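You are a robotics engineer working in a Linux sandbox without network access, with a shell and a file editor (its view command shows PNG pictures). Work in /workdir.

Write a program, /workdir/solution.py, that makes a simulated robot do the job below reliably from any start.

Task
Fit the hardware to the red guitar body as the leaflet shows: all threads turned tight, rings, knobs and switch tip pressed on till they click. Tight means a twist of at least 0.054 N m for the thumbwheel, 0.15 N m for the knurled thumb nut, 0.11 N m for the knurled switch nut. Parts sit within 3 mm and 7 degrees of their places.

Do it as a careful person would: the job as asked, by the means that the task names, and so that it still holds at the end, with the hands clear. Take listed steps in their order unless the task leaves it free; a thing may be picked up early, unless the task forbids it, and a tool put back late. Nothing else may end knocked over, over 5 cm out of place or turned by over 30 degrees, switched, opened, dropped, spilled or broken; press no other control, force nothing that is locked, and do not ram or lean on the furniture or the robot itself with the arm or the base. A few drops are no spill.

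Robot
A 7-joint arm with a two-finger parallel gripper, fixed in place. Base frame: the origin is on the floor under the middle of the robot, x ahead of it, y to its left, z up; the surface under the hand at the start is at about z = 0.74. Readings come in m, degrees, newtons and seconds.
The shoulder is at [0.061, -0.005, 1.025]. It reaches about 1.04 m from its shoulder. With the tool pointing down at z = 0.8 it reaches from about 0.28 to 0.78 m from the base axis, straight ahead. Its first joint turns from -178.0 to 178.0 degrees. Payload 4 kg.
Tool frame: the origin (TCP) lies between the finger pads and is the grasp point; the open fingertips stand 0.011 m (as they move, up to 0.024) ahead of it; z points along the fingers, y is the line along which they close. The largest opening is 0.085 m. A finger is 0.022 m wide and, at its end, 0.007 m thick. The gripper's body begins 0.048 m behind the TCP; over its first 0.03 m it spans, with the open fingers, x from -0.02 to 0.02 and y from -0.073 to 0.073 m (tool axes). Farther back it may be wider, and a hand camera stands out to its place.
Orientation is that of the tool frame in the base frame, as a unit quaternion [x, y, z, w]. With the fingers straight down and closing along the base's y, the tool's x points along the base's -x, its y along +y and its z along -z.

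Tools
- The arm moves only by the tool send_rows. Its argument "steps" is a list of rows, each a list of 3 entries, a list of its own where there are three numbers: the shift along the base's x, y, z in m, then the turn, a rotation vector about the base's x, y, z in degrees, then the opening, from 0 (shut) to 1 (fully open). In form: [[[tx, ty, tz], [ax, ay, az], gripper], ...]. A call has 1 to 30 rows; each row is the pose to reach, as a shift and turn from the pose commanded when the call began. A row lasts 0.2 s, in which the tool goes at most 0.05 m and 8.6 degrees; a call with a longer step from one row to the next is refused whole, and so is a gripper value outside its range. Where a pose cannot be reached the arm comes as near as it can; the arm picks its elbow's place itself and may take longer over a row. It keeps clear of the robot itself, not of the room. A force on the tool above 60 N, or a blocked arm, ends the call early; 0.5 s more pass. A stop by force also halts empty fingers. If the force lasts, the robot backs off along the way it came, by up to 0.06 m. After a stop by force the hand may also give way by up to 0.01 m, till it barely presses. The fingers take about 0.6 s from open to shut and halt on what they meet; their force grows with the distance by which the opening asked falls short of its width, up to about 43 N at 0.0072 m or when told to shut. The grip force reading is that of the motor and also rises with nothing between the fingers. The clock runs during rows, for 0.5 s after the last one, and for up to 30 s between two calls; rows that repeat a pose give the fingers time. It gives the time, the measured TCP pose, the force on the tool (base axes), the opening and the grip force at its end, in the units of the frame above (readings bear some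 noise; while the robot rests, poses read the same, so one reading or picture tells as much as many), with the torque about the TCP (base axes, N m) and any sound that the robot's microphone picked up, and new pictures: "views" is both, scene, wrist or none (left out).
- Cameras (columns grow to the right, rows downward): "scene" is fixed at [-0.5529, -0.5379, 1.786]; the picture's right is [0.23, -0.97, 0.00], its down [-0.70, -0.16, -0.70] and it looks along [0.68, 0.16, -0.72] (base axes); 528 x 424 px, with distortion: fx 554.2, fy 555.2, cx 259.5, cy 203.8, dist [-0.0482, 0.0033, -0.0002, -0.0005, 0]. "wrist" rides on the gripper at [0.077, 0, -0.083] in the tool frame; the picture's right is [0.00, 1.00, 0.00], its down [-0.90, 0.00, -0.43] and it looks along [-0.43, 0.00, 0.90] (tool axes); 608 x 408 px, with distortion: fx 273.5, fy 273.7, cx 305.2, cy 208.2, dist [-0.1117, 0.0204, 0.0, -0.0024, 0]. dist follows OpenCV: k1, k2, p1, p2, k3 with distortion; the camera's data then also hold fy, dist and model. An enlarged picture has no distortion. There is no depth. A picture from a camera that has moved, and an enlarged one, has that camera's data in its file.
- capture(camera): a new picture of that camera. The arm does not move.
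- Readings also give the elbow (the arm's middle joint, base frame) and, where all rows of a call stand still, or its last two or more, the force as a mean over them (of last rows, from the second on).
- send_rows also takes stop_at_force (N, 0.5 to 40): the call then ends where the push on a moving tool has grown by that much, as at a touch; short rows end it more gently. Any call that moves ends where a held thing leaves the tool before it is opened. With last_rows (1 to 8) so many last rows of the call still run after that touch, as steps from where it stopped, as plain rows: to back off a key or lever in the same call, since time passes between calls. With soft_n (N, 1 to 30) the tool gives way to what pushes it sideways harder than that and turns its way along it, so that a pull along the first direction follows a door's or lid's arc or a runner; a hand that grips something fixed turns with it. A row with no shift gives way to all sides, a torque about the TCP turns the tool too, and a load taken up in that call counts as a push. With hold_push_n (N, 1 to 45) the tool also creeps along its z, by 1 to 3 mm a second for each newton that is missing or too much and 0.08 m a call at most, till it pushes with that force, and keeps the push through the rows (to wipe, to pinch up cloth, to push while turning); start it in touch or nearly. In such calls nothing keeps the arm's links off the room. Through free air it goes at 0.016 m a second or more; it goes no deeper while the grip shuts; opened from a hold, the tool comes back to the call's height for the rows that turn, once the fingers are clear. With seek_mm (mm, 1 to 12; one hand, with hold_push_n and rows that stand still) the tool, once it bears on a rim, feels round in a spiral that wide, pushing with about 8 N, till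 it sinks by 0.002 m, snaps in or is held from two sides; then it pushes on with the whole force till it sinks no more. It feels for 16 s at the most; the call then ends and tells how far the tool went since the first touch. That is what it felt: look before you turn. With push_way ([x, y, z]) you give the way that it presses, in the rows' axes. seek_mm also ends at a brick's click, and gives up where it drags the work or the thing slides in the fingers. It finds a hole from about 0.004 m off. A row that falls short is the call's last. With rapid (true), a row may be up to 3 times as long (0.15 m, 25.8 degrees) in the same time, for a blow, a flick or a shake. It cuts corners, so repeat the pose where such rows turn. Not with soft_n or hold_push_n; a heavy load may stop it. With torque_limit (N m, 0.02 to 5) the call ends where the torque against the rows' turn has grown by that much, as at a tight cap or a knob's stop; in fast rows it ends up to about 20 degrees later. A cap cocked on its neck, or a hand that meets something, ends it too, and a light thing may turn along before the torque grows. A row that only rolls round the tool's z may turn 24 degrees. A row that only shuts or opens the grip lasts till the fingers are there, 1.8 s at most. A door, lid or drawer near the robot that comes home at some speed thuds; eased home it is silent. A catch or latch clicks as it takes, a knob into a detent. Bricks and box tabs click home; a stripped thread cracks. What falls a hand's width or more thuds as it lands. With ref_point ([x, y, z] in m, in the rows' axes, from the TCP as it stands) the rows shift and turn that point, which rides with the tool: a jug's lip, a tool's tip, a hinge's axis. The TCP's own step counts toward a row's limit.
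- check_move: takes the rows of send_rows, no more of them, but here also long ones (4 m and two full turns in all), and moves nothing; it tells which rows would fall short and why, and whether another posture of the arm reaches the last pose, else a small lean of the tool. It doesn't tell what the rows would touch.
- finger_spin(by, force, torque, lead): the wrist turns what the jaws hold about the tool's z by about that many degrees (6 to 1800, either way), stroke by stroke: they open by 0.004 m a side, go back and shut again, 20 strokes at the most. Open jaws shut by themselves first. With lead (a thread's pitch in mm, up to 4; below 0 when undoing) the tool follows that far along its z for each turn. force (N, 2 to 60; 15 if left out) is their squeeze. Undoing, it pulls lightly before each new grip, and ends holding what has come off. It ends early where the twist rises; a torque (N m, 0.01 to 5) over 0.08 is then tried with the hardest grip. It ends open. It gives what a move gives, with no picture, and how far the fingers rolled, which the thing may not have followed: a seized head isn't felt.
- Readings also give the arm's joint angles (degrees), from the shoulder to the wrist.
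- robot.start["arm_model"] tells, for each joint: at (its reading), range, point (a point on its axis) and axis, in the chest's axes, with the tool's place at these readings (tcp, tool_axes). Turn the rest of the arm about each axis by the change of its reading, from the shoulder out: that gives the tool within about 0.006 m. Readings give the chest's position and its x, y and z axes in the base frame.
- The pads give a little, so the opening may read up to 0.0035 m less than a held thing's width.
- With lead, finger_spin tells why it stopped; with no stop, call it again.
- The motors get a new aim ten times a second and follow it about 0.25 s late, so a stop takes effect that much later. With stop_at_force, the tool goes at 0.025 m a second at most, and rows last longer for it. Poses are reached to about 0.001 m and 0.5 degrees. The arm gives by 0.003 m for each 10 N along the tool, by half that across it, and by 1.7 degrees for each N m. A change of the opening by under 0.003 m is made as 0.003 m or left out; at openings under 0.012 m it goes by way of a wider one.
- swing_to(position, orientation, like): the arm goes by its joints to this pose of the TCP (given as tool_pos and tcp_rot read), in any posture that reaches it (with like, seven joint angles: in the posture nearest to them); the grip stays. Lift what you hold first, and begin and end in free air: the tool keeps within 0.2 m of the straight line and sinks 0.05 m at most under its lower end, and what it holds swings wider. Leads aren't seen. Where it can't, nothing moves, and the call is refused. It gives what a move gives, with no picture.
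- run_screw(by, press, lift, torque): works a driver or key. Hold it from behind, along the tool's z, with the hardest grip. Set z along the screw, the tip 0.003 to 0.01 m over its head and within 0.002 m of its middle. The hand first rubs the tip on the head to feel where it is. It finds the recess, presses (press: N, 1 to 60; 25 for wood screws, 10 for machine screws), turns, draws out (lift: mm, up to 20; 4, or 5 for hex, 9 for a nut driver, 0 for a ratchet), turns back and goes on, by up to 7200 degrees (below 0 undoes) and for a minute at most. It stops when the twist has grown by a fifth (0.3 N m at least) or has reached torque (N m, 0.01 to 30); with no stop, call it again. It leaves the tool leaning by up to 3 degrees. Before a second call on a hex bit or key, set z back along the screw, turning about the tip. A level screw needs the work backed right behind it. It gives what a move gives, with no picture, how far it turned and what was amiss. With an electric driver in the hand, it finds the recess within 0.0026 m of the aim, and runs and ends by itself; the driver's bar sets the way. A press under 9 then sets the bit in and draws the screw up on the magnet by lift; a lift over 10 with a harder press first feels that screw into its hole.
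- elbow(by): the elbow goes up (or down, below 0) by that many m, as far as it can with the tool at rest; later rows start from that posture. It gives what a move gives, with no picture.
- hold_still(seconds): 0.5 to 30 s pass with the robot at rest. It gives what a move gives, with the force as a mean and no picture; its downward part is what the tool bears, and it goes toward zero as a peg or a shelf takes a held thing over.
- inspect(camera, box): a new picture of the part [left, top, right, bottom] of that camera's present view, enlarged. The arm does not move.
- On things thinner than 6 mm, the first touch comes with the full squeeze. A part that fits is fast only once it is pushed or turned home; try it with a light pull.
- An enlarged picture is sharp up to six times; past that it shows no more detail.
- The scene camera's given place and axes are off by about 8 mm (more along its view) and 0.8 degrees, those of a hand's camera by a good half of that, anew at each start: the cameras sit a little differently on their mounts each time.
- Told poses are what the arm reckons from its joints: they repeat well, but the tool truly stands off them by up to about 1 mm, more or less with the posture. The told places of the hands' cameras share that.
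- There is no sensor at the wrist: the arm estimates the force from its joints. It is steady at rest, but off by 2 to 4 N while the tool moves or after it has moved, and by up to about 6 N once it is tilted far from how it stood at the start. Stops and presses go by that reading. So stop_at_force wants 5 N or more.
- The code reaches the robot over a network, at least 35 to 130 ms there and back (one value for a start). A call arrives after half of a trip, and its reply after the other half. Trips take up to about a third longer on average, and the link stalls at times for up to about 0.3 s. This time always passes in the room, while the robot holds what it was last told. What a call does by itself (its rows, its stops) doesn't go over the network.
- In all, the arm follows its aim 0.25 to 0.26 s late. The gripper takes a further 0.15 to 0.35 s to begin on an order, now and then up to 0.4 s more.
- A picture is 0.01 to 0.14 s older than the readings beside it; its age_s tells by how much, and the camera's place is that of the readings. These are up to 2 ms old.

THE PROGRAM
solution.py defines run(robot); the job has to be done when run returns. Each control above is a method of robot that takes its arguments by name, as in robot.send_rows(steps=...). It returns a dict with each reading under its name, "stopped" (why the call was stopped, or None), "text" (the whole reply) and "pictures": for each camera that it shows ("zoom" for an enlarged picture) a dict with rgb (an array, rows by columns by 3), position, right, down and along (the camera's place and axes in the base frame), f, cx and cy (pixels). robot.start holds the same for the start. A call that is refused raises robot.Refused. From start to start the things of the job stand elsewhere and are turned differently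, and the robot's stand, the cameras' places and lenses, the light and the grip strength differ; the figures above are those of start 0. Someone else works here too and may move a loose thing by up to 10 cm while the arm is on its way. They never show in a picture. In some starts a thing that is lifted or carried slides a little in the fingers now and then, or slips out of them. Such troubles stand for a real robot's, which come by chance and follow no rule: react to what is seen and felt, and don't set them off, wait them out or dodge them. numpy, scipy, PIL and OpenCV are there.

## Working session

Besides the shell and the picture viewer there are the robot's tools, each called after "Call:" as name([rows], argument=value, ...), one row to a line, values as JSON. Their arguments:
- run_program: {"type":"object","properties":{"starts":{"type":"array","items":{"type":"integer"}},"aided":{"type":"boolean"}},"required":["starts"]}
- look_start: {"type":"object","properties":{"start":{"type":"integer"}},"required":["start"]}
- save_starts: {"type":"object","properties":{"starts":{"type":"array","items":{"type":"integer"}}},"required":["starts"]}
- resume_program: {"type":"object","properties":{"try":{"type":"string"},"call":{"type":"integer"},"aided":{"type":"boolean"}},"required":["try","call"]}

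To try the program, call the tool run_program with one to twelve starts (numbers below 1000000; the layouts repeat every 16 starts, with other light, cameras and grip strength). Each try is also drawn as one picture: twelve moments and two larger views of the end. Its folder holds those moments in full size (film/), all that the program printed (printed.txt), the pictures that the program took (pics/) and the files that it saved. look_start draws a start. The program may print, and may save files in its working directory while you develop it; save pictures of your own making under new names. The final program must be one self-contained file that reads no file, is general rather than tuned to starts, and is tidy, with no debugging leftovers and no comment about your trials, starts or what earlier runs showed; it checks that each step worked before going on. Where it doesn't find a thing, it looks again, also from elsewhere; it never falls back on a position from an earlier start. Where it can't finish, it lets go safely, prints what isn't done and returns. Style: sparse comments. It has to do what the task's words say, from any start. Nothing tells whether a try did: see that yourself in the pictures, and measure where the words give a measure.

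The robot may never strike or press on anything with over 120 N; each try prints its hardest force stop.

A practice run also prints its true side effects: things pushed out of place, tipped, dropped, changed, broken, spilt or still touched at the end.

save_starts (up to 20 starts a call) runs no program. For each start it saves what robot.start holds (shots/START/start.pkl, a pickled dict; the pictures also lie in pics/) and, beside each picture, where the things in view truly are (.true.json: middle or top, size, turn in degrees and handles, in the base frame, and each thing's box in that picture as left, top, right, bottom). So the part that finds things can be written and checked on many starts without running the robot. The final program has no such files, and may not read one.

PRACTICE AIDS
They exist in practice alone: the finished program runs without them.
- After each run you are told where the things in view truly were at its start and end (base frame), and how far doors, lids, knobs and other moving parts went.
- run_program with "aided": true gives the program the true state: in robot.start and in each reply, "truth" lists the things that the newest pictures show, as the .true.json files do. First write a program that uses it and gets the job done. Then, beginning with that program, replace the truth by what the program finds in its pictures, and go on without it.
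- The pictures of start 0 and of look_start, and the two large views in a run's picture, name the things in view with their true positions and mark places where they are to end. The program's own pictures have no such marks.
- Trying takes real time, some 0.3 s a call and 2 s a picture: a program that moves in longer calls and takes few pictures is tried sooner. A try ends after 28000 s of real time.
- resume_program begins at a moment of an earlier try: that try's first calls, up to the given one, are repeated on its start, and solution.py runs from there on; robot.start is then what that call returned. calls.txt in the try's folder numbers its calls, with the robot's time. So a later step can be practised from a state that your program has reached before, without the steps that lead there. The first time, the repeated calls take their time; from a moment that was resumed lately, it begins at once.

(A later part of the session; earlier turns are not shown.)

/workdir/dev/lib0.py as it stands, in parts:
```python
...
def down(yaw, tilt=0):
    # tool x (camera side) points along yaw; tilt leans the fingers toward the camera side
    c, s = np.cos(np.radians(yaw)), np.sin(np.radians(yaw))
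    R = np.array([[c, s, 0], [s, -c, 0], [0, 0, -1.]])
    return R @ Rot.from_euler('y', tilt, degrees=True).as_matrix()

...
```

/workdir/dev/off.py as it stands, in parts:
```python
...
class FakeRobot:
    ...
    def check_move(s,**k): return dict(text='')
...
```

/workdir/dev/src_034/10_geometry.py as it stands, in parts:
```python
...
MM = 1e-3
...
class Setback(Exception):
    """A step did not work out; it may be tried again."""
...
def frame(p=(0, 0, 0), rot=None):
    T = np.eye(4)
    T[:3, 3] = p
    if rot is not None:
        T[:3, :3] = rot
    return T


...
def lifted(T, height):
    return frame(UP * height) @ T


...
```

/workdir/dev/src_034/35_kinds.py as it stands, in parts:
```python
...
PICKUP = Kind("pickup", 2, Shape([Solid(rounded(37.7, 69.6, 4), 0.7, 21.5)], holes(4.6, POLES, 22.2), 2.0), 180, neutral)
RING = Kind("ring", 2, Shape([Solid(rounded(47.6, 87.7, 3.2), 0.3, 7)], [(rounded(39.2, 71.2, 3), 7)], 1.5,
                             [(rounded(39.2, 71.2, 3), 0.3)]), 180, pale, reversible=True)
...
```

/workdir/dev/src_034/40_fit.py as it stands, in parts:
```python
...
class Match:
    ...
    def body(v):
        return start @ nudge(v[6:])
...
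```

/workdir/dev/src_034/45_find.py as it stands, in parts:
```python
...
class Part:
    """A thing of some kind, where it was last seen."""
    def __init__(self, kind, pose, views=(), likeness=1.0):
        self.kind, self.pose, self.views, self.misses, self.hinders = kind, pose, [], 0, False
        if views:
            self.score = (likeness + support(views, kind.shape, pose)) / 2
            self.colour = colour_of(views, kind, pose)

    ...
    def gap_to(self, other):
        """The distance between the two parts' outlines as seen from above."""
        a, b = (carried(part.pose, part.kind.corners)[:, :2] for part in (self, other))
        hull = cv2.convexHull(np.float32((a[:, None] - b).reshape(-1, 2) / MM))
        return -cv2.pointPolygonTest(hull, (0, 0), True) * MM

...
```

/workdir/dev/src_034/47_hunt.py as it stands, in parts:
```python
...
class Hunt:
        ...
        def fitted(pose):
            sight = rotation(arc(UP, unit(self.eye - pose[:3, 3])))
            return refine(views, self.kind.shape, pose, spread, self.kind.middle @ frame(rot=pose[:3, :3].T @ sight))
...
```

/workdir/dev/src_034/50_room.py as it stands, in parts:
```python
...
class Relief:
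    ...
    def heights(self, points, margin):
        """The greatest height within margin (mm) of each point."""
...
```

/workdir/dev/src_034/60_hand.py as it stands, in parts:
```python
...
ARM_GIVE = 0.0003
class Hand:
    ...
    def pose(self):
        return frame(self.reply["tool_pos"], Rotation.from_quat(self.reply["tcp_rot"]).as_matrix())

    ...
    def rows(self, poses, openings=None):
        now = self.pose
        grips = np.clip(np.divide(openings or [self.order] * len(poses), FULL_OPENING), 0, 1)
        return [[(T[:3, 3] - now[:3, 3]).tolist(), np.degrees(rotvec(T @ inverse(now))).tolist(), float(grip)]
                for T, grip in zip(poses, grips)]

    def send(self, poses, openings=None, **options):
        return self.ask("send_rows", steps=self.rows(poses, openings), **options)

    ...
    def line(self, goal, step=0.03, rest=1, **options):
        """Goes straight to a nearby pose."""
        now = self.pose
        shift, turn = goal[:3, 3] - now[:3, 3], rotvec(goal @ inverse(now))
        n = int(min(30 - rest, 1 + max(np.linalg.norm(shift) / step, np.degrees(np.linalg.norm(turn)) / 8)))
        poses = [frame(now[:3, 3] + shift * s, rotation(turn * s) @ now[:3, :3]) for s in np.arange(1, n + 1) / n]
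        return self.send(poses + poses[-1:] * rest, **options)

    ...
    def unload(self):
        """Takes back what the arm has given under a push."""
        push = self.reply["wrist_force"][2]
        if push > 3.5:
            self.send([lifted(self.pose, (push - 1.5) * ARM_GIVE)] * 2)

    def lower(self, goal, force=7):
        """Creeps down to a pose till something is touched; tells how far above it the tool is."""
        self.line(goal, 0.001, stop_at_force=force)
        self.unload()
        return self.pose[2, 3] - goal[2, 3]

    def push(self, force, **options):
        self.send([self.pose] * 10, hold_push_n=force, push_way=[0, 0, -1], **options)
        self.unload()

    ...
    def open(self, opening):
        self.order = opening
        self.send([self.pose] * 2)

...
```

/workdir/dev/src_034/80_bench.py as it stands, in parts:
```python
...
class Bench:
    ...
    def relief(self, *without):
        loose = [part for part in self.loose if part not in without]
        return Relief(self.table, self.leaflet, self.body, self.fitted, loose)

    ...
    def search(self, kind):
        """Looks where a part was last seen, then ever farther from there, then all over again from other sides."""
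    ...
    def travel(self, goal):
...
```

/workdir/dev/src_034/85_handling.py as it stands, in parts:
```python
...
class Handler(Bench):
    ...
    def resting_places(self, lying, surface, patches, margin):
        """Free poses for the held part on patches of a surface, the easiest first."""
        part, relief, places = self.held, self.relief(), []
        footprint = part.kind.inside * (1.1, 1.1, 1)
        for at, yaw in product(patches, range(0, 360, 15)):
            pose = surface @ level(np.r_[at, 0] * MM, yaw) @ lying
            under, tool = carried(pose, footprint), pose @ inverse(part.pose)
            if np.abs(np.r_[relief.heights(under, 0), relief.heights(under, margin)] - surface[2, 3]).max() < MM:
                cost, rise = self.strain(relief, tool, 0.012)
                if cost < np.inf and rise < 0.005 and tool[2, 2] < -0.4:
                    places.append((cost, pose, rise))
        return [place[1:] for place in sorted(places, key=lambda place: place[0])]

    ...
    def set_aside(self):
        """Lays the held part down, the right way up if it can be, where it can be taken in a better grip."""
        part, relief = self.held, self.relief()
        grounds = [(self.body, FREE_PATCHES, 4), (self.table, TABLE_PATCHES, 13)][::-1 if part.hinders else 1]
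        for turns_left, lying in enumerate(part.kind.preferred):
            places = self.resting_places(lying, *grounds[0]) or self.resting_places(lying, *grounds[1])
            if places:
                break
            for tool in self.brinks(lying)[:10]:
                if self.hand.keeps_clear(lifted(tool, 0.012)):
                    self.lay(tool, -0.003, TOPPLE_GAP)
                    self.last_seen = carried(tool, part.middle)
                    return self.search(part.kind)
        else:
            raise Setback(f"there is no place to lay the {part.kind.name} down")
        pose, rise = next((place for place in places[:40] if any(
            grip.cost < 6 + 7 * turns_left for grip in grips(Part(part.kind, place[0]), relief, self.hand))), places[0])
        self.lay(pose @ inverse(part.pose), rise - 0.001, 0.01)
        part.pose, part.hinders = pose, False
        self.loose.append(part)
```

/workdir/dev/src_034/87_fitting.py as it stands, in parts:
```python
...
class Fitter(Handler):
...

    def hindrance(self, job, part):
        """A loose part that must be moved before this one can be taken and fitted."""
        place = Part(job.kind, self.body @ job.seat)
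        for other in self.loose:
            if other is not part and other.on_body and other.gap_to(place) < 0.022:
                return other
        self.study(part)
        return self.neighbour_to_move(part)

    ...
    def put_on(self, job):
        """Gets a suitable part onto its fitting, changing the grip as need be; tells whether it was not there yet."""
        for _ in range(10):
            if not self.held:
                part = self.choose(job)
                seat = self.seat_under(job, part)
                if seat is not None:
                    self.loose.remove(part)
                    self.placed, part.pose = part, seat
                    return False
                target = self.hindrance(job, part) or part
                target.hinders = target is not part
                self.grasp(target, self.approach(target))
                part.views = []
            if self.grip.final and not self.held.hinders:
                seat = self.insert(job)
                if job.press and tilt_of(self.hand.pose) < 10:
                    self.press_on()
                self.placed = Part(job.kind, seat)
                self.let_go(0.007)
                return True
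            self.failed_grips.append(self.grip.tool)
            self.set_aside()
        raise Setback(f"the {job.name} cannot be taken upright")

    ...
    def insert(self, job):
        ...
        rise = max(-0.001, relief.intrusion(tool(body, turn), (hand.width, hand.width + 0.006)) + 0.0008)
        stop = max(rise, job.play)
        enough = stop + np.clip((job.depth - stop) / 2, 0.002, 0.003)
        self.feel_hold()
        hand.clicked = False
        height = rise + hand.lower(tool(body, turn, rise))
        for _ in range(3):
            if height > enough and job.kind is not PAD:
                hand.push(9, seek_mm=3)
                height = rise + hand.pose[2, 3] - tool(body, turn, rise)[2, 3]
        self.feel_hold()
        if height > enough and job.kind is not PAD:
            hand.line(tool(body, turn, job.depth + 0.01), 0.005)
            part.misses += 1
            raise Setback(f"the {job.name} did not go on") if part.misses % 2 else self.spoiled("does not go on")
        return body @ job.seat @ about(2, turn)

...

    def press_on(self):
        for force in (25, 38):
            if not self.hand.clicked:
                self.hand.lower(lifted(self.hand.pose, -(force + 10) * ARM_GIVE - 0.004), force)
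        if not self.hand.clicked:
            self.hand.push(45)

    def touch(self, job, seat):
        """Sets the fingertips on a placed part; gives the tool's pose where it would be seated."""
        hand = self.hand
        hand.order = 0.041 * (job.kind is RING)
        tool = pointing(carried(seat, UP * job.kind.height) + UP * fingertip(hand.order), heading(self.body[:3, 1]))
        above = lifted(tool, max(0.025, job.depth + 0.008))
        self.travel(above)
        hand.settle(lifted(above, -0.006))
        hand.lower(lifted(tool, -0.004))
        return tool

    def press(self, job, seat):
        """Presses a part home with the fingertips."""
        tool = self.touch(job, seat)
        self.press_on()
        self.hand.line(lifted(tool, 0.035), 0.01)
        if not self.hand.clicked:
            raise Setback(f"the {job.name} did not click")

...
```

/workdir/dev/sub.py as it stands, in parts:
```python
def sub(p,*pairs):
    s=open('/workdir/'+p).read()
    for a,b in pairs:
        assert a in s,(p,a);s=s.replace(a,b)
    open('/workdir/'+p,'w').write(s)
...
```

```bash
cd /workdir && cat > dev/clicks.py <<'E'
import re,sys,glob
for d in sorted(sum((glob.glob(f'/workdir/runs/{r}_start*') for r in sys.argv[1:]),[])):
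    job='';out=[]
    for l in open(d+'/printed.txt'):
        if l.startswith('====='): job=l.split()[1 if l.split()[1] not in('switch','black','gold') else 2]
        if 'snap' in l:
            m=re.search(r'send (\S+).*?F\[(.*?)\]',l)
            out.append(f"{job[:1]}:{m.group(1).split('=')[1]}({float(m.group(2).split()[2]):.0f})" if m else job+'?')
    print(d.split('/')[-1],' '.join(out))
E
python3 dev/clicks.py 025 026 034; cat src/60_hand.py
```

```text
025_start20 r:38(33) r:25(3) t:25(17) k:38(29) k:38(32) k:25(0) k:25(0)
025_start22 r:45(47) r:25(1) t:7(0) k:38(32) k:25(0) k:38(36) k:25(1)
025_start26 r:38(39) r:38(42) t:25(14) k:38(34) k:25(26) k:25(26) k:25(24)
025_start27 r:25(2) r:25(26) t:25(17) k:25(1) k:25(1) k:25(0) k:38(3)
025_start28 r:45(45) r:25(29) tip? k:25(2) k:25(2) k:25(2) k:25(2)
025_start30 r:38(39) r:25(22) t:25(13) k:25(23) k:25(23) k:25(25) k:25(-1)
026_start17 r:25(-0) r:45(3) t:25(16) k:25(0) k:25(-0) k:38(-1) k:25(0)
026_start18 
026_start19 
026_start21 r:38(33) r:45(44) t:9(-1) k:25(-0) k:25(-0) k:25(-0) k:25(-1)
026_start23 
026_start24 r:38(31) r:38(30) t:25(24) k:25(27) k:25(2) k:25(-1) k:38(31)
026_start25 r:38(32) r:25(2) t:9(2) k:25(0) k:25(2) k:25(2) k:25(3)
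026_start29 
026_start31 
026_start32 r:38(30) r:25(2) t:9(1) k:25(0) k:25(24) k:25(-0) k:25(1)
034_start34 r:38(34) r:38(31) t:9(3) k:25(1) k:25(1) k:25(0) k:25(2)
034_start35 r:45(45) r:38(31) t:25(16) k:25(1) k:25(2) k:25(-0) k:25(2)
034_start36 r:25(0) r:45(43) t:25(14) k:25(0) k:38(1) k:25(1) k:25(1)
034_start37 r:38(33) r:25(0) t:25(18) k:25(1) k:25(-1) k:38(4) k:25(1)
034_start38 r:25(0) r:45(44) t:25(15) k:25(2) k:38(29) k:25(-0) k:25(0)
034_start39 r:38(42) r:38(41) t:25(13) k:25(24) k:25(-2) k:25(22) k:38(43)
034_start40 r:25(0) r:25(26) t:25(21) k:38(37) k:25(-2) k:25(-0) k:25(1)
034_start41 r:45(52) r:45(44) t:38(35) k:25(1) k:25(-1) k:25(0) k:25(0)
034_start42 r:38(38) r:38(39) t:9(1) k:38(34) k:25(1) k:25(-1) k:25(1)
034_start43 r:38(33) r:38(3) t:9(2) k:38(2) k:25(-1) k:25(1) k:25(1)
034_start45 r:38(42) r:38(34) t:25(16) k:25(2) k:25(1) k:25(2) k:25(0)
034_start47 r:45(48) r:38(43) tip? k:25(1) k:25(1) k:25(3) k:25(1)

# ---------------------------------------------------------------- the arm

FULL_OPENING = 0.085
ARM_GIVE = 0.0003


class Hand:
    """Moves the tool and takes pictures with its camera."""

    def __init__(self, robot):
        self.robot, self.reply = robot, robot.start
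        self.order = robot.start["grip_width"]
        self.mount = NOMINAL_MOUNT
        self.lens = robot.start["pictures"]["wrist"]
        self.offsets = []
        self.clicked = False
        model = robot.start["arm_model"]
        shoulder, elbow, wrist = (np.array(model["point"][i]) for i in (1, 3, 5))
        self.shoulder = np.r_[model["point"][0][:2], shoulder[2]] + robot.start["chest position"]
        self.links = [np.linalg.norm(v) for v in (elbow - shoulder, wrist - elbow, model["tcp"] - wrist)]

    @property
    def pose(self):
        return frame(self.reply["tool_pos"], Rotation.from_quat(self.reply["tcp_rot"]).as_matrix())

    @property
    def width(self):
        return self.reply["grip_width"]

    @property
    def flipped(self):
        """Whether the wrist has come to bend the other way, which leaves its last joint little room."""
        return self.reply["joint angles"][5] < 0

    def bearing(self, p):
        return heading(p - self.shoulder)

    def wrist(self, T):
        return T[:3, 3] - self.links[2] * T[:3, 2] - self.shoulder

    def joints(self, T):
        """Joint angles for a pose with the elbow up, or None where it is out of comfortable reach."""
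        upper, fore, _ = self.links
        w = self.wrist(T)
        d = np.linalg.norm(w)
        if not 0.27 < d < upper + fore - 0.008 or np.hypot(w[0], w[1]) < 0.17:
            return None
        bend = np.degrees(np.arccos((d * d - upper ** 2 - fore ** 2) / (2 * upper * fore)))
        raised = np.degrees(np.arccos(w[2] / d) - np.arccos((d * d + upper ** 2 - fore ** 2) / (2 * d * upper)))
        R = ((about(2, heading(w)) @ about(1, raised + bend)).T @ T @ about(2, 180))[:3, :3]
        roll, pitch, spin = heading(R[:, 2]), np.degrees(np.arccos(R[2, 2])), heading(R[2] * (-1, 1, 1))
        if abs(roll) > 130 or not 12 < pitch < 111 or abs(spin) > 155:
            return None
        return [heading(w), raised, 0.0, bend, -roll, pitch, -spin]

    def within_reach(self, T):
        """The pose, drawn toward the shoulder if need be."""
        w = self.wrist(T)
        room = np.sqrt(max((sum(self.links[:2]) - 0.007) ** 2 - w[2] ** 2, 0.01))
        excess = max(0.0, np.hypot(w[0], w[1]) - room)
        return frame(-excess * unit(w * (1, 1, 0))) @ T

    def ask(self, control, **arguments):
        try:
            self.reply = getattr(self.robot, control)(**arguments)
        except self.robot.Refused as refusal:
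            raise Setback(f"the robot refused a move: {refusal}") from None
        self.clicked |= "snap" in str(self.reply.get("heard"))
        return self.reply["stopped"]

    def rows(self, poses, openings=None):
        now = self.pose
        grips = np.clip(np.divide(openings or [self.order] * len(poses), FULL_OPENING), 0, 1)
        return [[(T[:3, 3] - now[:3, 3]).tolist(), np.degrees(rotvec(T @ inverse(now))).tolist(), float(grip)]
                for T, grip in zip(poses, grips)]

    def send(self, poses, openings=None, **options):
        return self.ask("send_rows", steps=self.rows(poses, openings), **options)

    def keeps_clear(self, *goals):
        """Whether the arm keeps off the robot's own stand on its way through the poses."""
        poses = self.path([self.pose, *goals])
        try:
            verdict = self.robot.check_move(steps=self.rows(poses[::-1][::1 + len(poses) // 8][::-1]))
        except self.robot.Refused:
            return True
        return "robot's body" not in verdict["text"]

    def line(self, goal, step=0.03, rest=1, **options):
        """Goes straight to a nearby pose."""
        now = self.pose
        shift, turn = goal[:3, 3] - now[:3, 3], rotvec(goal @ inverse(now))
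        n = int(min(30 - rest, 1 + max(np.linalg.norm(shift) / step, np.degrees(np.linalg.norm(turn)) / 8)))
        poses = [frame(now[:3, 3] + shift * s, rotation(turn * s) @ now[:3, :3]) for s in np.arange(1, n + 1) / n]
        return self.send(poses + poses[-1:] * rest, **options)

    def settle(self, goal):
        """Goes to a nearby pose and makes up for what the arm falls short of it."""
        self.line(goal, 0.01, rest=3)
        if not alike(self.pose, goal, 0.0002, 0.23):
            self.line(goal, rest=3)

    def unload(self):
        """Takes back what the arm has given under a push."""
        push = self.reply["wrist_force"][2]
        if push > 3.5:
            self.send([lifted(self.pose, (push - 1.5) * ARM_GIVE)] * 2)

    def lower(self, goal, force=7):
        """Creeps down to a pose till something is touched; tells how far above it the tool is."""
        self.line(goal, 0.001, stop_at_force=force)
        self.unload()
        return self.pose[2, 3] - goal[2, 3]

    def push(self, force, **options):
        self.send([self.pose] * 10, hold_push_n=force, push_way=[0, 0, -1], **options)
        self.unload()

    def roll(self, poses, opening, **options):
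        """Sets the fingers at the first pose, then goes through the others."""
        openings, self.order = [self.order] + [opening] * (len(poses) + 1), opening
        return self.send(poses[:1] + poses + poses[-1:], openings, **options)

    def unwound(self, T):
        """Position, lean and yaw of a pose, the yaw counted the way the wrist can turn."""
        lean = arc(-UP, T[:3, 2])
        bearing = self.bearing(T[:3, 3])
        yaw = bearing + wrapped(heading(rotation(-lean) @ T[:3, 0]) - bearing)
        return np.r_[T[:3, 3], np.degrees(lean[:2]), yaw]

    def path(self, waypoints):
        """Poses a row apart from the first waypoint to the last."""
        states = [self.unwound(T) for T in waypoints]
        poses = [waypoints[0]]
        for a, b in zip(states, states[1:]):
            turn = np.linalg.norm(b[3:5] - a[3:5]) + abs(b[5] - a[5])
            n = int(1 + max(np.linalg.norm(b[:3] - a[:3]) / 0.025, turn / 7.5))
            for s in np.linspace(a, b, n + 1)[1:]:
                lean = rotation(np.radians([s[3], s[4], 0]))
                poses.append(self.within_reach(frame(s[:3], lean @ pointing(s[:3], s[5])[:3, :3])))
        return poses[:-1] + waypoints[-1:]

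    def follow(self, waypoints):
        """Goes through free air by way of the given poses."""
        poses = [self.pose]
        for T in waypoints:
            poses += self.path([poses[-1], T])[1:]
        if abs(self.reply["joint angles"][2]) > 45:
            self.ask("elbow", by=0.3)
        for i in range(1, len(poses), 22):
            rows = self.path([self.pose, poses[i]])[1:] + poses[i + 1:i + 22]
            if self.send(rows) or not alike(self.pose, rows[-1], 0.015, 6):
                raise Setback(f"the arm was held up on its way ({self.reply['stopped'] or 'out of reach'})")

    def swing(self, T):
        """Goes to a pose by the joints, ending with the elbow up."""
        self.ask("swing_to", position=T[:3, 3].tolist(), like=[float(a) for a in self.joints(T)],
                 orientation=Rotation.from_matrix(T[:3, :3]).as_quat().tolist())

    def unflip(self):
        """Swings the wrist back to its usual posture, high above the table."""
        self.line(self.within_reach(lifted(self.pose, TABLE_Z + 0.36 - self.pose[2, 3])))
        bearing = self.bearing(self.pose[:3, 3])
        place = carried(level(np.r_[self.shoulder[:2], TABLE_Z + 0.36], bearing), [0.43, 0, 0])
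        self.line(frame(place, self.pose[:3, :3]))
        self.swing(pointing(place, bearing, 35))

    def open(self, opening):
        self.order = opening
        self.send([self.pose] * 2)

    def wrap(self, picture):
        camera = told_pose(picture)
        tool = camera @ inverse(NOMINAL_MOUNT)
        self.offsets.append(tool[:3, 3] - self.reply["tool_pos"])
        tool[:3, 3] = self.reply["tool_pos"] + (self.offsets[-1] - np.mean(self.offsets, 0)) / 2
        return View(picture, tool @ self.mount, tool, self.width)

    def zoom(self, centre, half):
        """The enlarged picture round a pixel of the hand camera."""
        size = np.array(self.lens["rgb"].shape[1::-1])
        half = np.clip(half, size / 12, size / 2)
        centre = np.clip(centre, half, size - half)
        corners = np.r_[centre - half, centre + half].round()
        return self.robot.inspect(camera="wrist", box=[int(c) for c in corners])["pictures"]["zoom"]

    def look(self, points):
        """A view that takes in the given points."""
        uv = View(self.lens, self.pose @ self.mount).project(np.asarray(points))
        return self.wrap(self.zoom((uv.min(0) + uv.max(0)) / 2, np.ptp(uv, axis=0) / 2))

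    def aimed(self, target, distance, yaw, lean):
        """A pose whose camera faces the target, leaning or turned otherwise where the reach asks for it."""
        outward = wrapped(self.bearing(target) - yaw)
        changes = sorted(product(np.linspace(0, 1, 5), range(-30, 56, 5)), key=lambda c: abs(c[1]) + 30 * c[0])
        for share, more in changes:
            T = pointing((0, 0, 0), yaw + share * outward, np.clip(lean + more, -25, 55))
            camera = T @ self.mount
            T[:3, 3] = target - distance * camera[:3, 2] - camera[:3, 3]
            if self.joints(T):
                return T
        raise Setback("the camera cannot be brought there")
```

```bash
cd /workdir && for d in runs/034_start*; do echo -n "$(basename $d) "; awk '/^=====/{job=$2" "$3} /sits/ && job ~ /ring|knob|tip/{s=$0; sub(/.*sits /,"",s); sub(/rot.*/,"",s); gsub(/[][]/," ",s); n=split(s,a," "); printf "%s:%s ", substr(job,1,1), a[4]} END{print ""}' $d/printed.txt; done; grep -n "===== ring (45" -A22 runs/034_start38/printed.txt | cut -c1-170;  grep -n "===== ring (-45" -A20 runs/034_start45/printed.txt | cut -c1-170; ls runs/034_start45/film runs/034_start45/pics | tail -30
```

```text
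034_start34 r:1.4 r:1.6 s:0.2 b:0.3 b:0.5 g:1.2 g:1.1 
034_start35 r:1.9 r:-0.5 r:0.6 r:1. s:3.4 s:-0.2 b:-0.3 b:-0.2 g:0.3 g:0.6 
034_start36 r:0.7 r:0.6 s:4.1 s:-1.3 b:-0.3 b:-0.3 g:0.3 g:0.4 
034_start37 r:0.6 r:0.7 s:3.6 s:-0.3 b:-0.6 b:-0.4 g:1.2 g:0.2 g:0.3 
034_start38 r:0.5 r:1.7 s:4.1 s:-0.3 b:-0.6 b:-0.4 g:-0.1 g:-0. 
034_start39 r:1.3 r:1.3 s:5.2 s:-0.5 b:0.1 b:0.4 g:0.9 g:1.9 
034_start40 r:0.3 r:0.4 s:4.2 s:-1.5 b:0.3 b:-1.9 b:-0.7 g:-0. g:0. 
034_start41 r:1.6 r:0.6 r:0.6 s:3.6 s:-0.2 b:-0.4 b:-0.5 g:0.2 g:0.1 
034_start42 r:0.6 r:1.8 r:0.7 s:0.5 b:-0.5 b:-0.4 g:0.5 g:0.5 
034_start43 r:0.2 r:1.6 r:0.6 s:0.8 b:-0.5 b:-0.5 g:0.3 g:0.2 
034_start45 r:1.3 r:0.2 s:3.3 s:-0.4 b:-0.7 b:-0.8 g:-0.2 g:-0.1 
034_start47 r:-0.2 r:-0.1 s:4.3 s:0.4 b:-1. b:-0.7 g:-0.5 g:-0.3 
553:===== ring (45, 0)
554- [1224] hindrance None
555- [1227] watch [ 380.4 -144.7    0.2] rot[0.  0.  0.2] sup 0.94
556- [1228] approach ring final=True risk=0.0 cost=0.3 tilt=0 width=48 open=59 held=[ 0.   0.  22.3]
557-   #1230 send stop_a=8 p[ 380.5 -144.4  -23.8] F[-0.7  0.9  0.1] w59.6 j=30,25  
558- [1232] grasp w=48.0 g=45
559- [1235] check_hold shift [ 0.   0.1 -0. ] rot [-0.   0.  -0.1] sup [0.93, 0.93, 0.92] w=48.0
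560- [1236] sight_body [-0.1 -0. ] sup 0.96 0.96
561-   #1240 send stop_a=7 p[44.7 -0.  23.6] F[-1.7 -0.7  4.2] w48.0 j=44,-17  
562- [1241] insert foot [-0.1  0.5  1.5] rot[-0.3  0.2  0. ]
563-   #1242 send stop_a=25 p[45.   0.1 23.2] F[-0.6 -0.7  4.9] w48.0 j=43,-17 row 15: touch 
564-   #1244 send stop_a=38 p[44.8  1.  21.7] F[-3.6 -7.2 32.8] w48.0 j=43,-17  
565-   #1246 send hold_p=45 p[44.9  1.  21.3] F[ -5.  -10.6  44.5] w48.0 j=43,-17  {'heard': 'snap'}
566-   #1248 send  p[45.   0.8 22. ] F[0.1 0.  0.6] w54.8 j=43,-17  {'heard': 'pop'}
567- [1250] sits True [ 0.1 -0.3  1.7] rot[-0.2 -0.   0.1] sup 0.98
568-== done at call 1250 t=2672
569-===== pickguard (48.8, -73.3)
570- [1250] hindrance None
571- [1253] watch [276.8 129.5   8.8] rot[-0.   0.   0.1] sup 0.88
572- [1254] approach pickguard final=True risk=0.0 cost=1.6 tilt=0 width=46 open=56 held=[-21.8   3.   17.8]
573-   #1256 send stop_a=8 p[298.6 129.1 -19.4] F[-0.1  0.1 -0.9] w57.6 j=61,-75  
574- [1258] grasp w=46.4 g=54
575- [1260] check_hold shift [0.4 0.1 0. ] rot [-0.   0.  -0.1] sup [0.84, 0.83, 0.83] w=46.4
191:===== ring (-45, 0)
192- [550] hindrance None
193- [554] watch [-404.5   69.5   -0.1] rot[ 0.1  0.1 65.5] sup 0.97
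194- [555] approach ring final=True risk=0.0 cost=0.3 tilt=0 width=48 open=59 held=[ 0.  -0.  22.3]
195-   #557 send stop_a=8 p[-404.5   75.1  -23.7] F[-0.9 -0.7  1.3] w59.1 j=78,30  
196- [559] grasp w=48.0 g=60
197- [561] check_hold shift [-0.   0.2 -0. ] rot [ 0.   0.  -0.2] sup [0.96, 0.96, 0.96] w=48.0
198- [562] sight_body [ 0.1 -0. ] sup 0.94 0.94
199-   #566 send stop_a=7 p[-44.9   0.6  23.8] F[ 1.  -0.5  3.8] w48.0 j=48,0  
200- [567] insert foot [0.2 0.4 1.3] rot[-0.   0.2  0.2]
201-   #568 send stop_a=25 p[-45.    0.8  23.5] F[-3.9  3.5 27.5] w48.0 j=48,0  
202-   #570 send stop_a=38 p[-45.2   1.2  21.9] F[-8.1  7.4 42.4] w48.0 j=48,0  {'heard': 'snap'}
203-   #571 send  p[-45.2   1.2  22.5] F[-3.5  3.1 22.3] w48.0 j=48,0  {'heard': 'pop'}
204- [574] sits True [-0.3  0.7  1.3] rot[0.2 0.1 0.1] sup 0.99
205-== done at call 574 t=1403
206-===== ring (45, 0)
207- [574] hindrance None
208- [577] watch [269.7 -64.9  -0.3] rot[  0.1  -0.1 -86.3] sup 0.98
209- [578] approach ring final=True risk=0.0 cost=0.5 tilt=0 width=48 open=59 held=[ 0.   0.  22.3]
210-   #580 send stop_a=8 p[267.  -65.4 -24.5] F[ 0.3 -0.2  2.2] w59.7 j=48,-36  
211-   #581 send stop_a=8 p[268.4 -66.7 -24.4] F[-0.6 -1.5  0.4] w59.7 j=48,-36  
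790_zoom.json
790_zoom.png
791_zoom.json
791_zoom.png
800_zoom.json
800_zoom.png
804_zoom.json
804_zoom.png
817_zoom.json
817_zoom.png
824_zoom.json
824_zoom.png
825_zoom.json
825_zoom.png
834_zoom.json
834_zoom.png
838_zoom.json
838_zoom.png
857_zoom.json
857_zoom.png
864_zoom.json
864_zoom.png
865_zoom.json
865_zoom.png
874_zoom.json
874_zoom.png
877_zoom.json
877_zoom.png
879_zoom.json
879_zoom.png
```

```bash
cd /workdir && grep -ho "'heard': '[^']*'" runs/0[23]*/printed.txt | sort | uniq -c; for d in runs/02[0-9]_* runs/034*; do awk -v d=$(basename $d) '/^=====/{job=$2" "$3" "$4} /heard.: .[^}]*(pop|crack)/{print d, NR, job, $0}' $d/printed.txt | cut -c1-170; done; grep -ho "{'[a-z_ ]*':" runs/034*/printed.txt | sort | uniq -c
```

```text
      4 'heard': 'pop'
    182 'heard': 'snap'
022_start2 258 ring (45, 0)    #745 send  p[45.1  1.4 22. ] F[-0.5  0.2 -2.5] w54.8 j7=16  {'heard': 'pop'}
034_start38 566 ring (45, 0)    #1248 send  p[45.   0.8 22. ] F[0.1 0.  0.6] w54.8 j=43,-17  {'heard': 'pop'}
034_start39 343 gold knob (-35,    #789 send  p[-34.1 -90.8  24.2] F[-0.9 -0.7 -1.4] w31.9 j=42,-19  {'heard': 'pop'}
034_start45 203 ring (-45, 0)    #571 send  p[-45.2   1.2  22.5] F[-3.5  3.1 22.3] w48.0 j=48,0  {'heard': 'pop'}
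    213 {'fingers rolled':
     84 {'heard':
     10 {'the tool went since the first touch':
```

```bash
cd /workdir && sed -n 330,346p runs/034_start39/printed.txt | cut -c1-180; sed -n 248,261p runs/022_start2/printed.txt | cut -c1-180; for s in 34 39 41 47 42; do grep -h "===== ring" -A18 runs/034_start$s/printed.txt | grep -E "=====|stop_a=(7|25|38)|hold_p|sits|insert" | cut -c1-140; done; head -3 runs/034_start38/calls.txt; sed -n 1244,1250p runs/034_start38/calls.txt | cut -c1-400
```

```text
   #765 send stop_a=7 p[ 1.9 79.9 22.1] F[2.2 2.2 2.4] w24.4 j=90,-95  
 [767] set_aside [15. 76.  0.] rot[ -0.   0. -15.]
 [767] hindrance None
 [772] watch [14.2 77.4 46.7] rot[   0.1    0.1 -119.3] sup 0.87
 [773] approach knob final=True risk=0.0 cost=0.0 tilt=0 width=25 open=36 held=[ 0. -0. 26.]
   #775 send stop_a=8 p[15.4 76.3 26.2] F[ 0.2 -0.1 -0.4] w37.2 j=67,-13  
 [777] grasp w=24.8 g=36
 [779] check_hold shift [ 0.  -0.9  0. ] rot [ 0.  -0.   0.1] sup [0.87, 0.87, 0.86] w=24.8
 [780] sight_body [-0. -0.] sup 0.84 0.83
   #784 send stop_a=7 p[-33.7 -92.4  29.7] F[ 0.2  0.1 -0.6] w24.8 j=44,-19 row 15: touch 
 [784] insert foot [-0.3 -0.6  1.6] rot[-0.2 -0.   0.1]
   #785 send stop_a=25 p[-34.1 -91.1  26.1] F[-2.   3.9 21.2] w24.8 j=43,-19  
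   #787 send stop_a=38 p[-34.  -90.8  24.4] F[-5.7  8.7 43.2] w24.4 j=43,-19  {'heard': 'snap'}
   #789 send  p[-34.1 -90.8  24.2] F[-0.9 -0.7 -1.4] w31.9 j=42,-19  {'heard': 'pop'}
 [791] sits True [ 0.3 -0.5  1.9] rot[-0.  -0.1 -0. ] sup 0.89
== done at call 791 t=1757
                                                                                                                                                                                    
 [728] approach ring final=True cost=0.7 tilt=0 width=48 open=59 held=[-0.   0.  22.3]
   #730 send stop_a=8 p[-105.4  103.6   22.4] F[-0.4  0.9 -3.2] w59.1 j7=74  
 [732] grasp w=47.9 g=57
 [734] check_hold shift [0.3 0.3 0. ] rot [-0.  0. -0.] sup [0.95, 0.95, 0.95] w=47.9
 [735] sight_body [0.1 0. ] sup 0.94
   #739 send stop_a=7 p[44.9  0.8 24.2] F[-0.9  2.2  2.8] w47.9 j7=15  
 [739] insert foot [0.1 0.5 1.7] rot[-0.1 -0.3 -0. ]
   #740 send stop_a=25 p[45.1  0.9 24.2] F[-0.7  0.7 -1. ] w47.9 j7=15 row 15: touch 
   #741 send stop_a=38 p[45.1  1.  23.7] F[-6.1  7.  31.4] w47.9 j7=16  
   #743 send hold_p=45 p[45.1  1.5 21.3] F[-9.6 11.3 44.8] w47.9 j7=16  {'heard': 'snap'}
   #745 send  p[45.1  1.4 22. ] F[-0.5  0.2 -2.5] w54.8 j7=16  {'heard': 'pop'}
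 [747] sits True [0.4 0.7 1.6] rot[ 0.4  0.2 -0.2] sup 0.97
== done at call 747 t=2017
===== pickguard (48.8, -73.3)
===== ring (-45, 0)
   #636 send stop_a=7 p[-45.6  -0.2  24.8] F[-0.2  0.7  0.9] w48.0 j=43,1 row 14: touch 
 [636] insert foot [-0.2  0.2  2.4] rot[ 0.2 -0.3  0. ]
   #637 send stop_a=25 p[-45.4  -0.   24.7] F[-1.1  2.3  2.6] w48.0 j=43,1 row 15: touch 
   #638 send stop_a=38 p[-45.5  -0.2  22.1] F[-7.3  7.4 33.6] w48.0 j=42,1  {'heard': 'snap'}
 [642] sits True [-0.2  0.5  1.4] rot[ 0.6  0.3 -0.1] sup 0.98
===== ring (45, 0)
   #655 send stop_a=7 p[-24.9  76.5  26.5] F[2.2 2.  3.6] w8.4 j=52,4  
   #673 send stop_a=7 p[45.2  0.3 24.5] F[-1.6  0.3  2.9] w48.0 j=44,11  
 [673] insert foot [0.4 0.3 2.3] rot[ 0.1 -0.1 -0.1]
   #674 send stop_a=25 p[45.   0.6 24.5] F[-2.5  0.2  1.7] w48.0 j=44,11 row 15: touch 
===== ring (-45, 0)
   #529 send stop_a=7 p[-44.    0.3  24.7] F[0.2 1.9 4.5] w48.0 j=53,2  
 [530] insert foot [-0.3 -0.5  2. ] rot[0.2 0.  0. ]
   #531 send stop_a=25 p[-43.9   0.9  23.6] F[-3.3  7.9 25.8] w48.0 j=52,2  
   #533 send stop_a=38 p[-44.3   1.   21.8] F[-7.1 12.3 41.9] w48.0 j=52,2  {'heard': 'snap'}
 [537] sits True [ 0.  -0.5  1.3] rot[-0.3  0.3  0. ] sup 0.96
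===== ring (45, 0)
   #552 send stop_a=7 p[45.9  0.2 24.7] F[-1.2  1.3  3.7] w48.0 j=55,11  
 [553] insert foot [ 0.  -0.1  2.1] rot[-0.  -0.  -0.1]
   #554 send stop_a=25 p[46.   0.4 24.2] F[-3.4  7.3 23.4] w48.0 j=54,11  
   #556 send stop_a=38 p[46.   0.3 21.9] F[-6.1 13.3 40.9] w48.0 j=54,11  {'heard': 'snap'}
 [560] sits True [ 0.4 -0.4  1.3] rot[-0.3  0.2 -0.1] sup 0.92
===== pickguard (48.8, -73.3)
===== ring (-45, 0)
   #537 send stop_a=7 p[-45.4   0.2  24. ] F[-1.9  0.4  6.2] w48.1 j=43,-4  
 [538] insert foot [-0.5  0.2  1.6] rot[0.1 0.1 0.2]
   #539 send stop_a=25 p[-45.8   0.3  24. ] F[-1.4  1.   1.4] w48.1 j=43,-4 row 15: touch 
   #540 send stop_a=38 p[-45.6   0.7  23.6] F[-7.5  5.7 34.2] w48.1 j=43,-4  
   #542 send hold_p=45 p[-45.5   1.8  21.8] F[-7.3  6.4 44.5] w48.1 j=43,-4  
 [546] sits True [-0.2  0.6  1.6] rot[ 0.2 -0.1 -0.2] sup 0.99
   #550 send stop_a=7 p[-45.6  -0.1  31.2] F[-1.6  0.2  1.9] w40.9 j=44,-4 row 22: touch 
   #551 send stop_a=25 p[-45.6   0.   31.2] F[-1.7  2.2  3. ] w40.9 j=44,-4 row 16: touch 
   #552 send stop_a=38 p[-45.4   0.3  30.3] F[-9.3  9.1 35.2] w41.2 j=43,-4  
   #554 send hold_p=45 p[-44.4   0.   30. ] F[-11.7  10.9  51.5] w37.6 j=43,-2  {'heard': 'snap'}
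===== ring (45, 0)
   #572 send stop_a=7 p[45.7  0.2 24.7] F[-0.9 -0.6  2.1] w48.1 j=45,7 row 15: touch 
 [572] insert foot [ 0.5 -0.1  1.6] rot[-0.   0.1 -0.2]
   #573 send stop_a=25 p[46.   0.9 24.4] F[-0.5  1.3  2.9] w48.1 j=45,8 row 15: touch 
   #574 send stop_a=38 p[46.1  1.  24. ] F[-6.3  8.2 35.1] w48.1 j=44,8  
   #576 send hold_p=45 p[45.9  0.7 22.1] F[-7.  10.5 43.8] w48.1 j=44,8  {'heard': 'snap'}
 [580] sits True [1.1 0.5 0.6] rot[ 0.3 -0.2 -0.3] sup 0.97
===== pickguard (48.8, -73.3)
===== ring (-45, 0)
   #577 send stop_a=7 p[-45.1   0.3  23.3] F[1.3 1.1 3.5] w48.0 j=46,10  
 [577] insert foot [ 0.4 -0.2  0.7] rot[ 0.1 -0.1  0.4]
   #578 send stop_a=25 p[-45.4   0.8  23.3] F[0.4 1.3 2.4] w48.0 j=46,10 row 16: touch 
   #579 send stop_a=38 p[-45.4   1.3  22.8] F[-4.9 10.7 36.1] w48.0 j=46,10  
   #581 send hold_p=45 p[-45.4   1.   21.3] F[-5.7 12.7 47.6] w48.0 j=46,10  {'heard': 'snap'}
 [585] sits True [ 0.3  0.4 -0.2] rot[ 0.2 -0.2  0.3] sup 0.98
===== ring (45, 0)
   #600 send stop_a=7 p[44.4  1.8 24.1] F[1.  2.8 4.6] w48.0 j=51,20  
 [601] insert foot [ 0.2 -0.6  1.2] rot[-0. -0.  0.]
   #602 send stop_a=25 p[44.7  1.9 23.7] F[-1.2  8.5 26. ] w48.0 j=51,20  
   #604 send stop_a=38 p[44.9  1.7 21.4] F[-3.1 15.1 43. ] w48.0 j=51,20  {'heard': 'snap'}
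 [608] sits True [-0.1  0.  -0.1] rot[-0.2  0.3  0. ] sup 0.97
===== pickguard (48.8, -73.3)
===== ring (-45, 0)
   #578 send stop_a=7 p[-45.5   0.3  24.4] F[1.1 1.2 4.1] w48.1 j=56,-6  
 [579] insert foot [ 0.  -0.4  1.2] rot[ 0.1 -0.1  0.1]
   #580 send stop_a=25 p[-45.4   0.6  24.1] F[-5.3  7.8 26.1] w48.1 j=56,-6  
   #582 send stop_a=38 p[-45.4   0.6  21.6] F[-9.2 11.  38.2] w48.1 j=56,-6  {'heard': 'snap'}
 [586] sits True [-0.  -0.3  0.6] rot[-0.4  0.1 -0.1] sup 0.97
===== ring (45, 0)
   #596 send stop_a=7 p[-65.5 103.9  24.8] F[ 0.7  0.3 -0.6] w8.4 j=76,-5  
   #614 send stop_a=7 p[45.5  0.  25. ] F[1.7 0.7 3.7] w48.1 j=58,4  
 [615] insert foot [-0.3 -0.4  2.1] rot[ 0.  -0.1 -0.4]
   #616 send stop_a=25 p[45.9  0.6 24.4] F[-3.4  7.4 24. ] w48.1 j=58,4  
1 8.0 s swing_to
2 8.1 s inspect
3 10.7 s send_rows
1244 2662.6 s send_rows
1245 2663.7 s send_rows
1246 2666.3 s send_rows
1247 2667.3 s send_rows
1248 2669.8 s send_rows
1249 2671.5 s send_rows
1250 2671.6 s inspect
```

```bash
cd /workdir
python3 - <<'E'
exec(open('dev/sub.py').read())
sub('src/60_hand.py',
('''    def ask(self, control, **arguments):
        try:
            self.reply = getattr(self.robot, control)(**arguments)
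        except self.robot.Refused as refusal:
            raise Setback(f"the robot refused a move: {refusal}") from None
        self.clicked |= "snap" in str(self.reply.get("heard"))
        return self.reply["stopped"]
''','''    def call(self, control, **arguments):
        """Calls the robot, and listens for a part that snaps home or pops loose."""
        try:
            reply = getattr(self.robot, control)(**arguments)
        except self.robot.Refused as refusal:
            raise Setback(f"the robot refused a call: {refusal}") from None
        for sound in re.findall("snap|pop", str(reply.get("heard"))):
            self.clicked = sound == "snap"
        return reply

    def ask(self, control, **arguments):
        self.reply = self.call(control, **arguments)
        return self.reply["stopped"]
'''),
('''            verdict = self.robot.check_move(steps=self.rows(poses[::-1][::1 + len(poses) // 8][::-1]))
        except self.robot.Refused:
''','''            verdict = self.call("check_move", steps=self.rows(poses[::-1][::1 + len(poses) // 8][::-1]))
        except Setback:
'''),
('''self.robot.inspect(camera="wrist", box=[int(c) for c in corners])''','''self.call("inspect", camera="wrist", box=[int(c) for c in corners])'''),
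('''    def push(self, force, **options):
        self.send([self.pose] * 10, hold_push_n=force, push_way=[0, 0, -1], **options)
        self.unload()
''','''    def seek(self):
        """Feels round under a light push for the way down."""
        self.send([self.pose] * 10, hold_push_n=9, push_way=[0, 0, -1], seek_mm=3)
        self.unload()

    def press(self, travel):
        """Pushes ever harder, and straight down, till there is a click or the tool has sunk by travel."""
        idle, floor = np.array(self.reply["wrist_force"]), self.pose[2, 3] - travel
        for step in [0.005] + [0.0025] * 12:
            force = np.array(self.reply["wrist_force"])
            if self.clicked or force[2] > 48 or self.pose[2, 3] < floor:
                break
            self.send([frame(np.r_[(force - idle)[:2] * ARM_GIVE / 3, -step]) @ self.pose] * 2)
        self.unload()
'''))
sub('src/87_fitting.py',
('hand.push(9, seek_mm=3)','hand.seek()'),
('''                    self.press_on()
                self.placed = Part''','''                    self.hand.press(job.play + 0.0006)
                self.placed = Part'''),
('''    def press_on(self):
        for force in (25, 38):
            if not self.hand.clicked:
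                self.hand.lower(lifted(self.hand.pose, -(force + 10) * ARM_GIVE - 0.004), force)
        if not self.hand.clicked:
            self.hand.push(45)

''',''),
('hand.order = 0.041 * (job.kind is RING)','hand.order = (PICKUP.width + 0.005) * (job.kind is RING)'),
('''        tool = self.touch(job, seat)
        self.press_on()
        self.hand.line(lifted(tool, 0.035), 0.01)
        if not self.hand.clicked:
''','''        hand, tool = self.hand, self.touch(job, seat)
        if job.kind is RING:
            hand.open(PICKUP.width + 0.001)
        hand.press(0.01)
        if job.kind is RING:
            hand.open(PICKUP.width + 0.005)
        hand.line(lifted(tool, 0.035), 0.01)
        if not hand.clicked:
'''),
('''    def hindrance(self, job, part):
        """A loose part that must be moved before this one can be taken and fitted."""
        place = Part(job.kind, self.body @ job.seat)
        for other in self.loose:
''','''    def hindrance(self, part, place):
        """A loose part that must be moved before this one can be taken and brought to its place."""
        for other in self.loose:
'''),
('''                target = self.hindrance(job, part) or part
                target.hinders = target is not part
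''','''                place = Part(job.kind, self.body @ job.seat)
                target = self.hindrance(part, place) or part
                target.hinders = [] if target is part else [part, place]
'''))
sub('src/45_find.py',('kind, pose, [], 0, False','kind, pose, [], 0, []'))
sub('src/85_handling.py',
('part.pose, part.hinders = pose, False','part.pose, part.hinders = pose, []'),
('''            if np.abs(np.r_[relief.heights(under, 0), relief.heights(under, margin)] - surface[2, 3]).max() < MM:
''','''            flat = np.abs(np.r_[relief.heights(under, 0), relief.heights(under, margin)] - surface[2, 3]).max() < MM
            if flat and all(Part(part.kind, pose).gap_to(other) > 0.026 for other in part.hinders):
'''))
E
head -30 src/10_geometry.py; grep -n "PICKUP =" -A3 src/35_kinds.py; sed -n 1,45p src/35_kinds.py; sed -n 60,100p src/30_shapes.py
```

```text
"""Fits the hardware to the red guitar body in the leaflet's order."""
from collections import namedtuple
from functools import lru_cache
from itertools import islice, product

import cv2
import numpy as np
from scipy import fft, ndimage
from scipy.spatial import ConvexHull
from scipy.spatial.transform import Rotation

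MM = 1e-3
TABLE_Z = 0.74
BODY_HEIGHT = 0.046
UP = np.array([0.0, 0.0, 1.0])


class Setback(Exception):
    """A step did not work out; it may be tried again."""


class Defeat(Exception):
    """The job cannot be finished."""


# ---------------------------------------------------------------- geometry

def frame(p=(0, 0, 0), rot=None):
    T = np.eye(4)
    T[:3, 3] = p
97:PICKUP = Kind("pickup", 2, Shape([Solid(rounded(37.7, 69.6, 4), 0.7, 21.5)], holes(4.6, POLES, 22.2), 2.0), 180, neutral)
98-RING = Kind("ring", 2, Shape([Solid(rounded(47.6, 87.7, 3.2), 0.3, 7)], [(rounded(39.2, 71.2, 3), 7)], 1.5,
99-                             [(rounded(39.2, 71.2, 3), 0.3)]), 180, pale, reversible=True)
100-TAILPIECE = Kind("tailpiece", 1, Shape(


def disc(diameter, height, hole):
    return Shape([Solid(circle(diameter), 0, height, step=0.8)], [(circle(hole), height)], 0.8, [(circle(hole), 0)])


def holes(diameter, places, z):
    return [(circle(diameter, *at), z) for at in places]


GUARD_OUTLINE = np.array([
    (-59, 10), (-56.4, 2.9), (-50.7, -4.7), (-43.6, -10), (-34.3, -13.6), (-22.1, -16.4), (0, -20.4), (20.7, -23.6),
    (37.9, -25.3), (49.3, -25.3), (55.7, -22.9), (59.6, -17.9), (59.4, -10.7), (56.4, -1.4), (50.7, 7.9),
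    (43.9, 16.1), (33.6, 20.1), (17.9, 23.1), (0, 24.4), (-22, 24.4), (-42.1, 23.1), (-53.6, 20.7), (-59.6, 16.7)])
GUARD_HOLES = [(-43.8, 12.4), (4.2, -10.6), (44.2, 4.4)]
POLES = [(x, y) for x in (-9, 9) for y in (-25, -15, -5, 5, 15, 25)]
SADDLES = [rounded(5.1, 8.3, 0.5, 0, y) for y in np.arange(-2.5, 3) * 10.5]


def rest(a, b, pegs):
    """A dark plate with stepped pegs."""
    solids = [Solid(rounded(a, b, 0.1), 0, 1.3, foot=False)]
    for x, y, shoulder, pin in pegs:
        solids += [Solid(circle(shoulder, x, y), 1.3, 8, foot=False), Solid(circle(pin, x, y), 8, 13, foot=False)]
    return Shape(solids)


def blue(rgb):
    return rgb[2] > 1.45 * rgb[0]


def red(rgb):
    return (rgb[0] > 1.3 * rgb[1]) & (rgb[1] - rgb[2] < 0.2 * (rgb[0] - rgb[2]))


def orange(rgb):
    return rgb[0] > 1.2 * rgb[1] and rgb[0] > 1.9 * rgb[2]


def golden(rgb):
    return rgb[0] > 1.5 * rgb[2]


def neutral(rgb):
    return not blue(rgb) and not golden(rgb)
            points.append(p)
            tangents.append(t)
        return np.vstack(points), np.vstack(tangents)


BODY_OUTLINE = np.array([
    (-225, 9), (-224, -38), (-221, -57), (-216, -75), (-204, -103), (-190, -123), (-178, -135), (-167, -142),
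    (-142, -154), (-114, -159), (-98, -158), (-85, -156), (-59, -148), (-40, -138), (-6, -116), (5, -110), (15, -107),
    (23, -106), (36, -107), (72, -118), (96, -122), (117, -121), (131, -117), (149, -105), (152, -99), (151, -90),
    (148, -84), (142, -77), (131, -71), (116, -65), (110, -61), (105, -54), (105, -46), (107, -43), (113, -40),
    (147, -38), (153, -33), (155, -14), (154, 30), (150, 37), (142, 42), (141, 49), (149, 57), (168, 69), (176, 77),
    (181, 87), (183, 95), (183, 101), (181, 107), (173, 116), (158, 124), (150, 127), (129, 129), (107, 128),
    (92, 125), (44, 109), (33, 108), (21, 109), (10, 112), (-8, 119), (-38, 138), (-54, 145), (-83, 154), (-101, 157),
    (-115, 157), (-131, 156), (-144, 153), (-163, 145), (-182, 131), (-191, 122), (-201, 108), (-213, 82),
    (-222, 49)], float)
STUDS = [(-133, 41), (-133, -41)]
POSTS = [(-89, 37), (-89, -37)]
SWITCH = (129, 92)
POTS = [(-177, -84), (-134, -113), (-83, -113), (-35, -92)]
PEGS = [(5, -61), (53, -84), (93, -69)]
CAVITIES = [(-45, 0), (45, 0)]
CAVITY_DEPTH = 20
NECK_POCKET = rounded(78, 54, 4, 119, 0), -16
MAT = rounded(429, 331, 12, -21, 0), 4
TABLE = rounded(899, 580, 1, -20, 93), 0
FREE_PATCHES = [(-183, 5), (15, 76), (-105, 103)]
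TABLE_PATCHES = [*product(range(-415, -270, 28), range(-145, 210, 32)), *product(range(240, 381, 28), range(-145, 60, 32))]
RIMS = {at: (rounded(39.3, 71.3, 3, *at), 0) for at in CAVITIES}
CAVITY_RIMS = Shape([], RIMS.values(), step=2.5)
CAVITY_WALLS = Shape([Solid(rounded(*block, 0.1, x + dx, dy), -CAVITY_DEPTH, 0, step=10) for x, _ in CAVITIES
                      for block, dx, dy in [((24, 120), -31.7, 0), ((24, 120), 31.7, 0),
                                            ((80, 40), 0, -55.7), ((80, 40), 0, 55.7)]])


def collar(at, diameter, z0, z1):
    return [Solid(circle(diameter, *at), z0, z1, step=0.8, foot=False)]


def pin(at, diameter, z0, z1, chamfer, top):
    return collar(at, diameter, z0, z1 - chamfer) + [
        Solid(circle(diameter, *at), z1 - chamfer, z1, top / diameter, 0.6, foot=False)]
```

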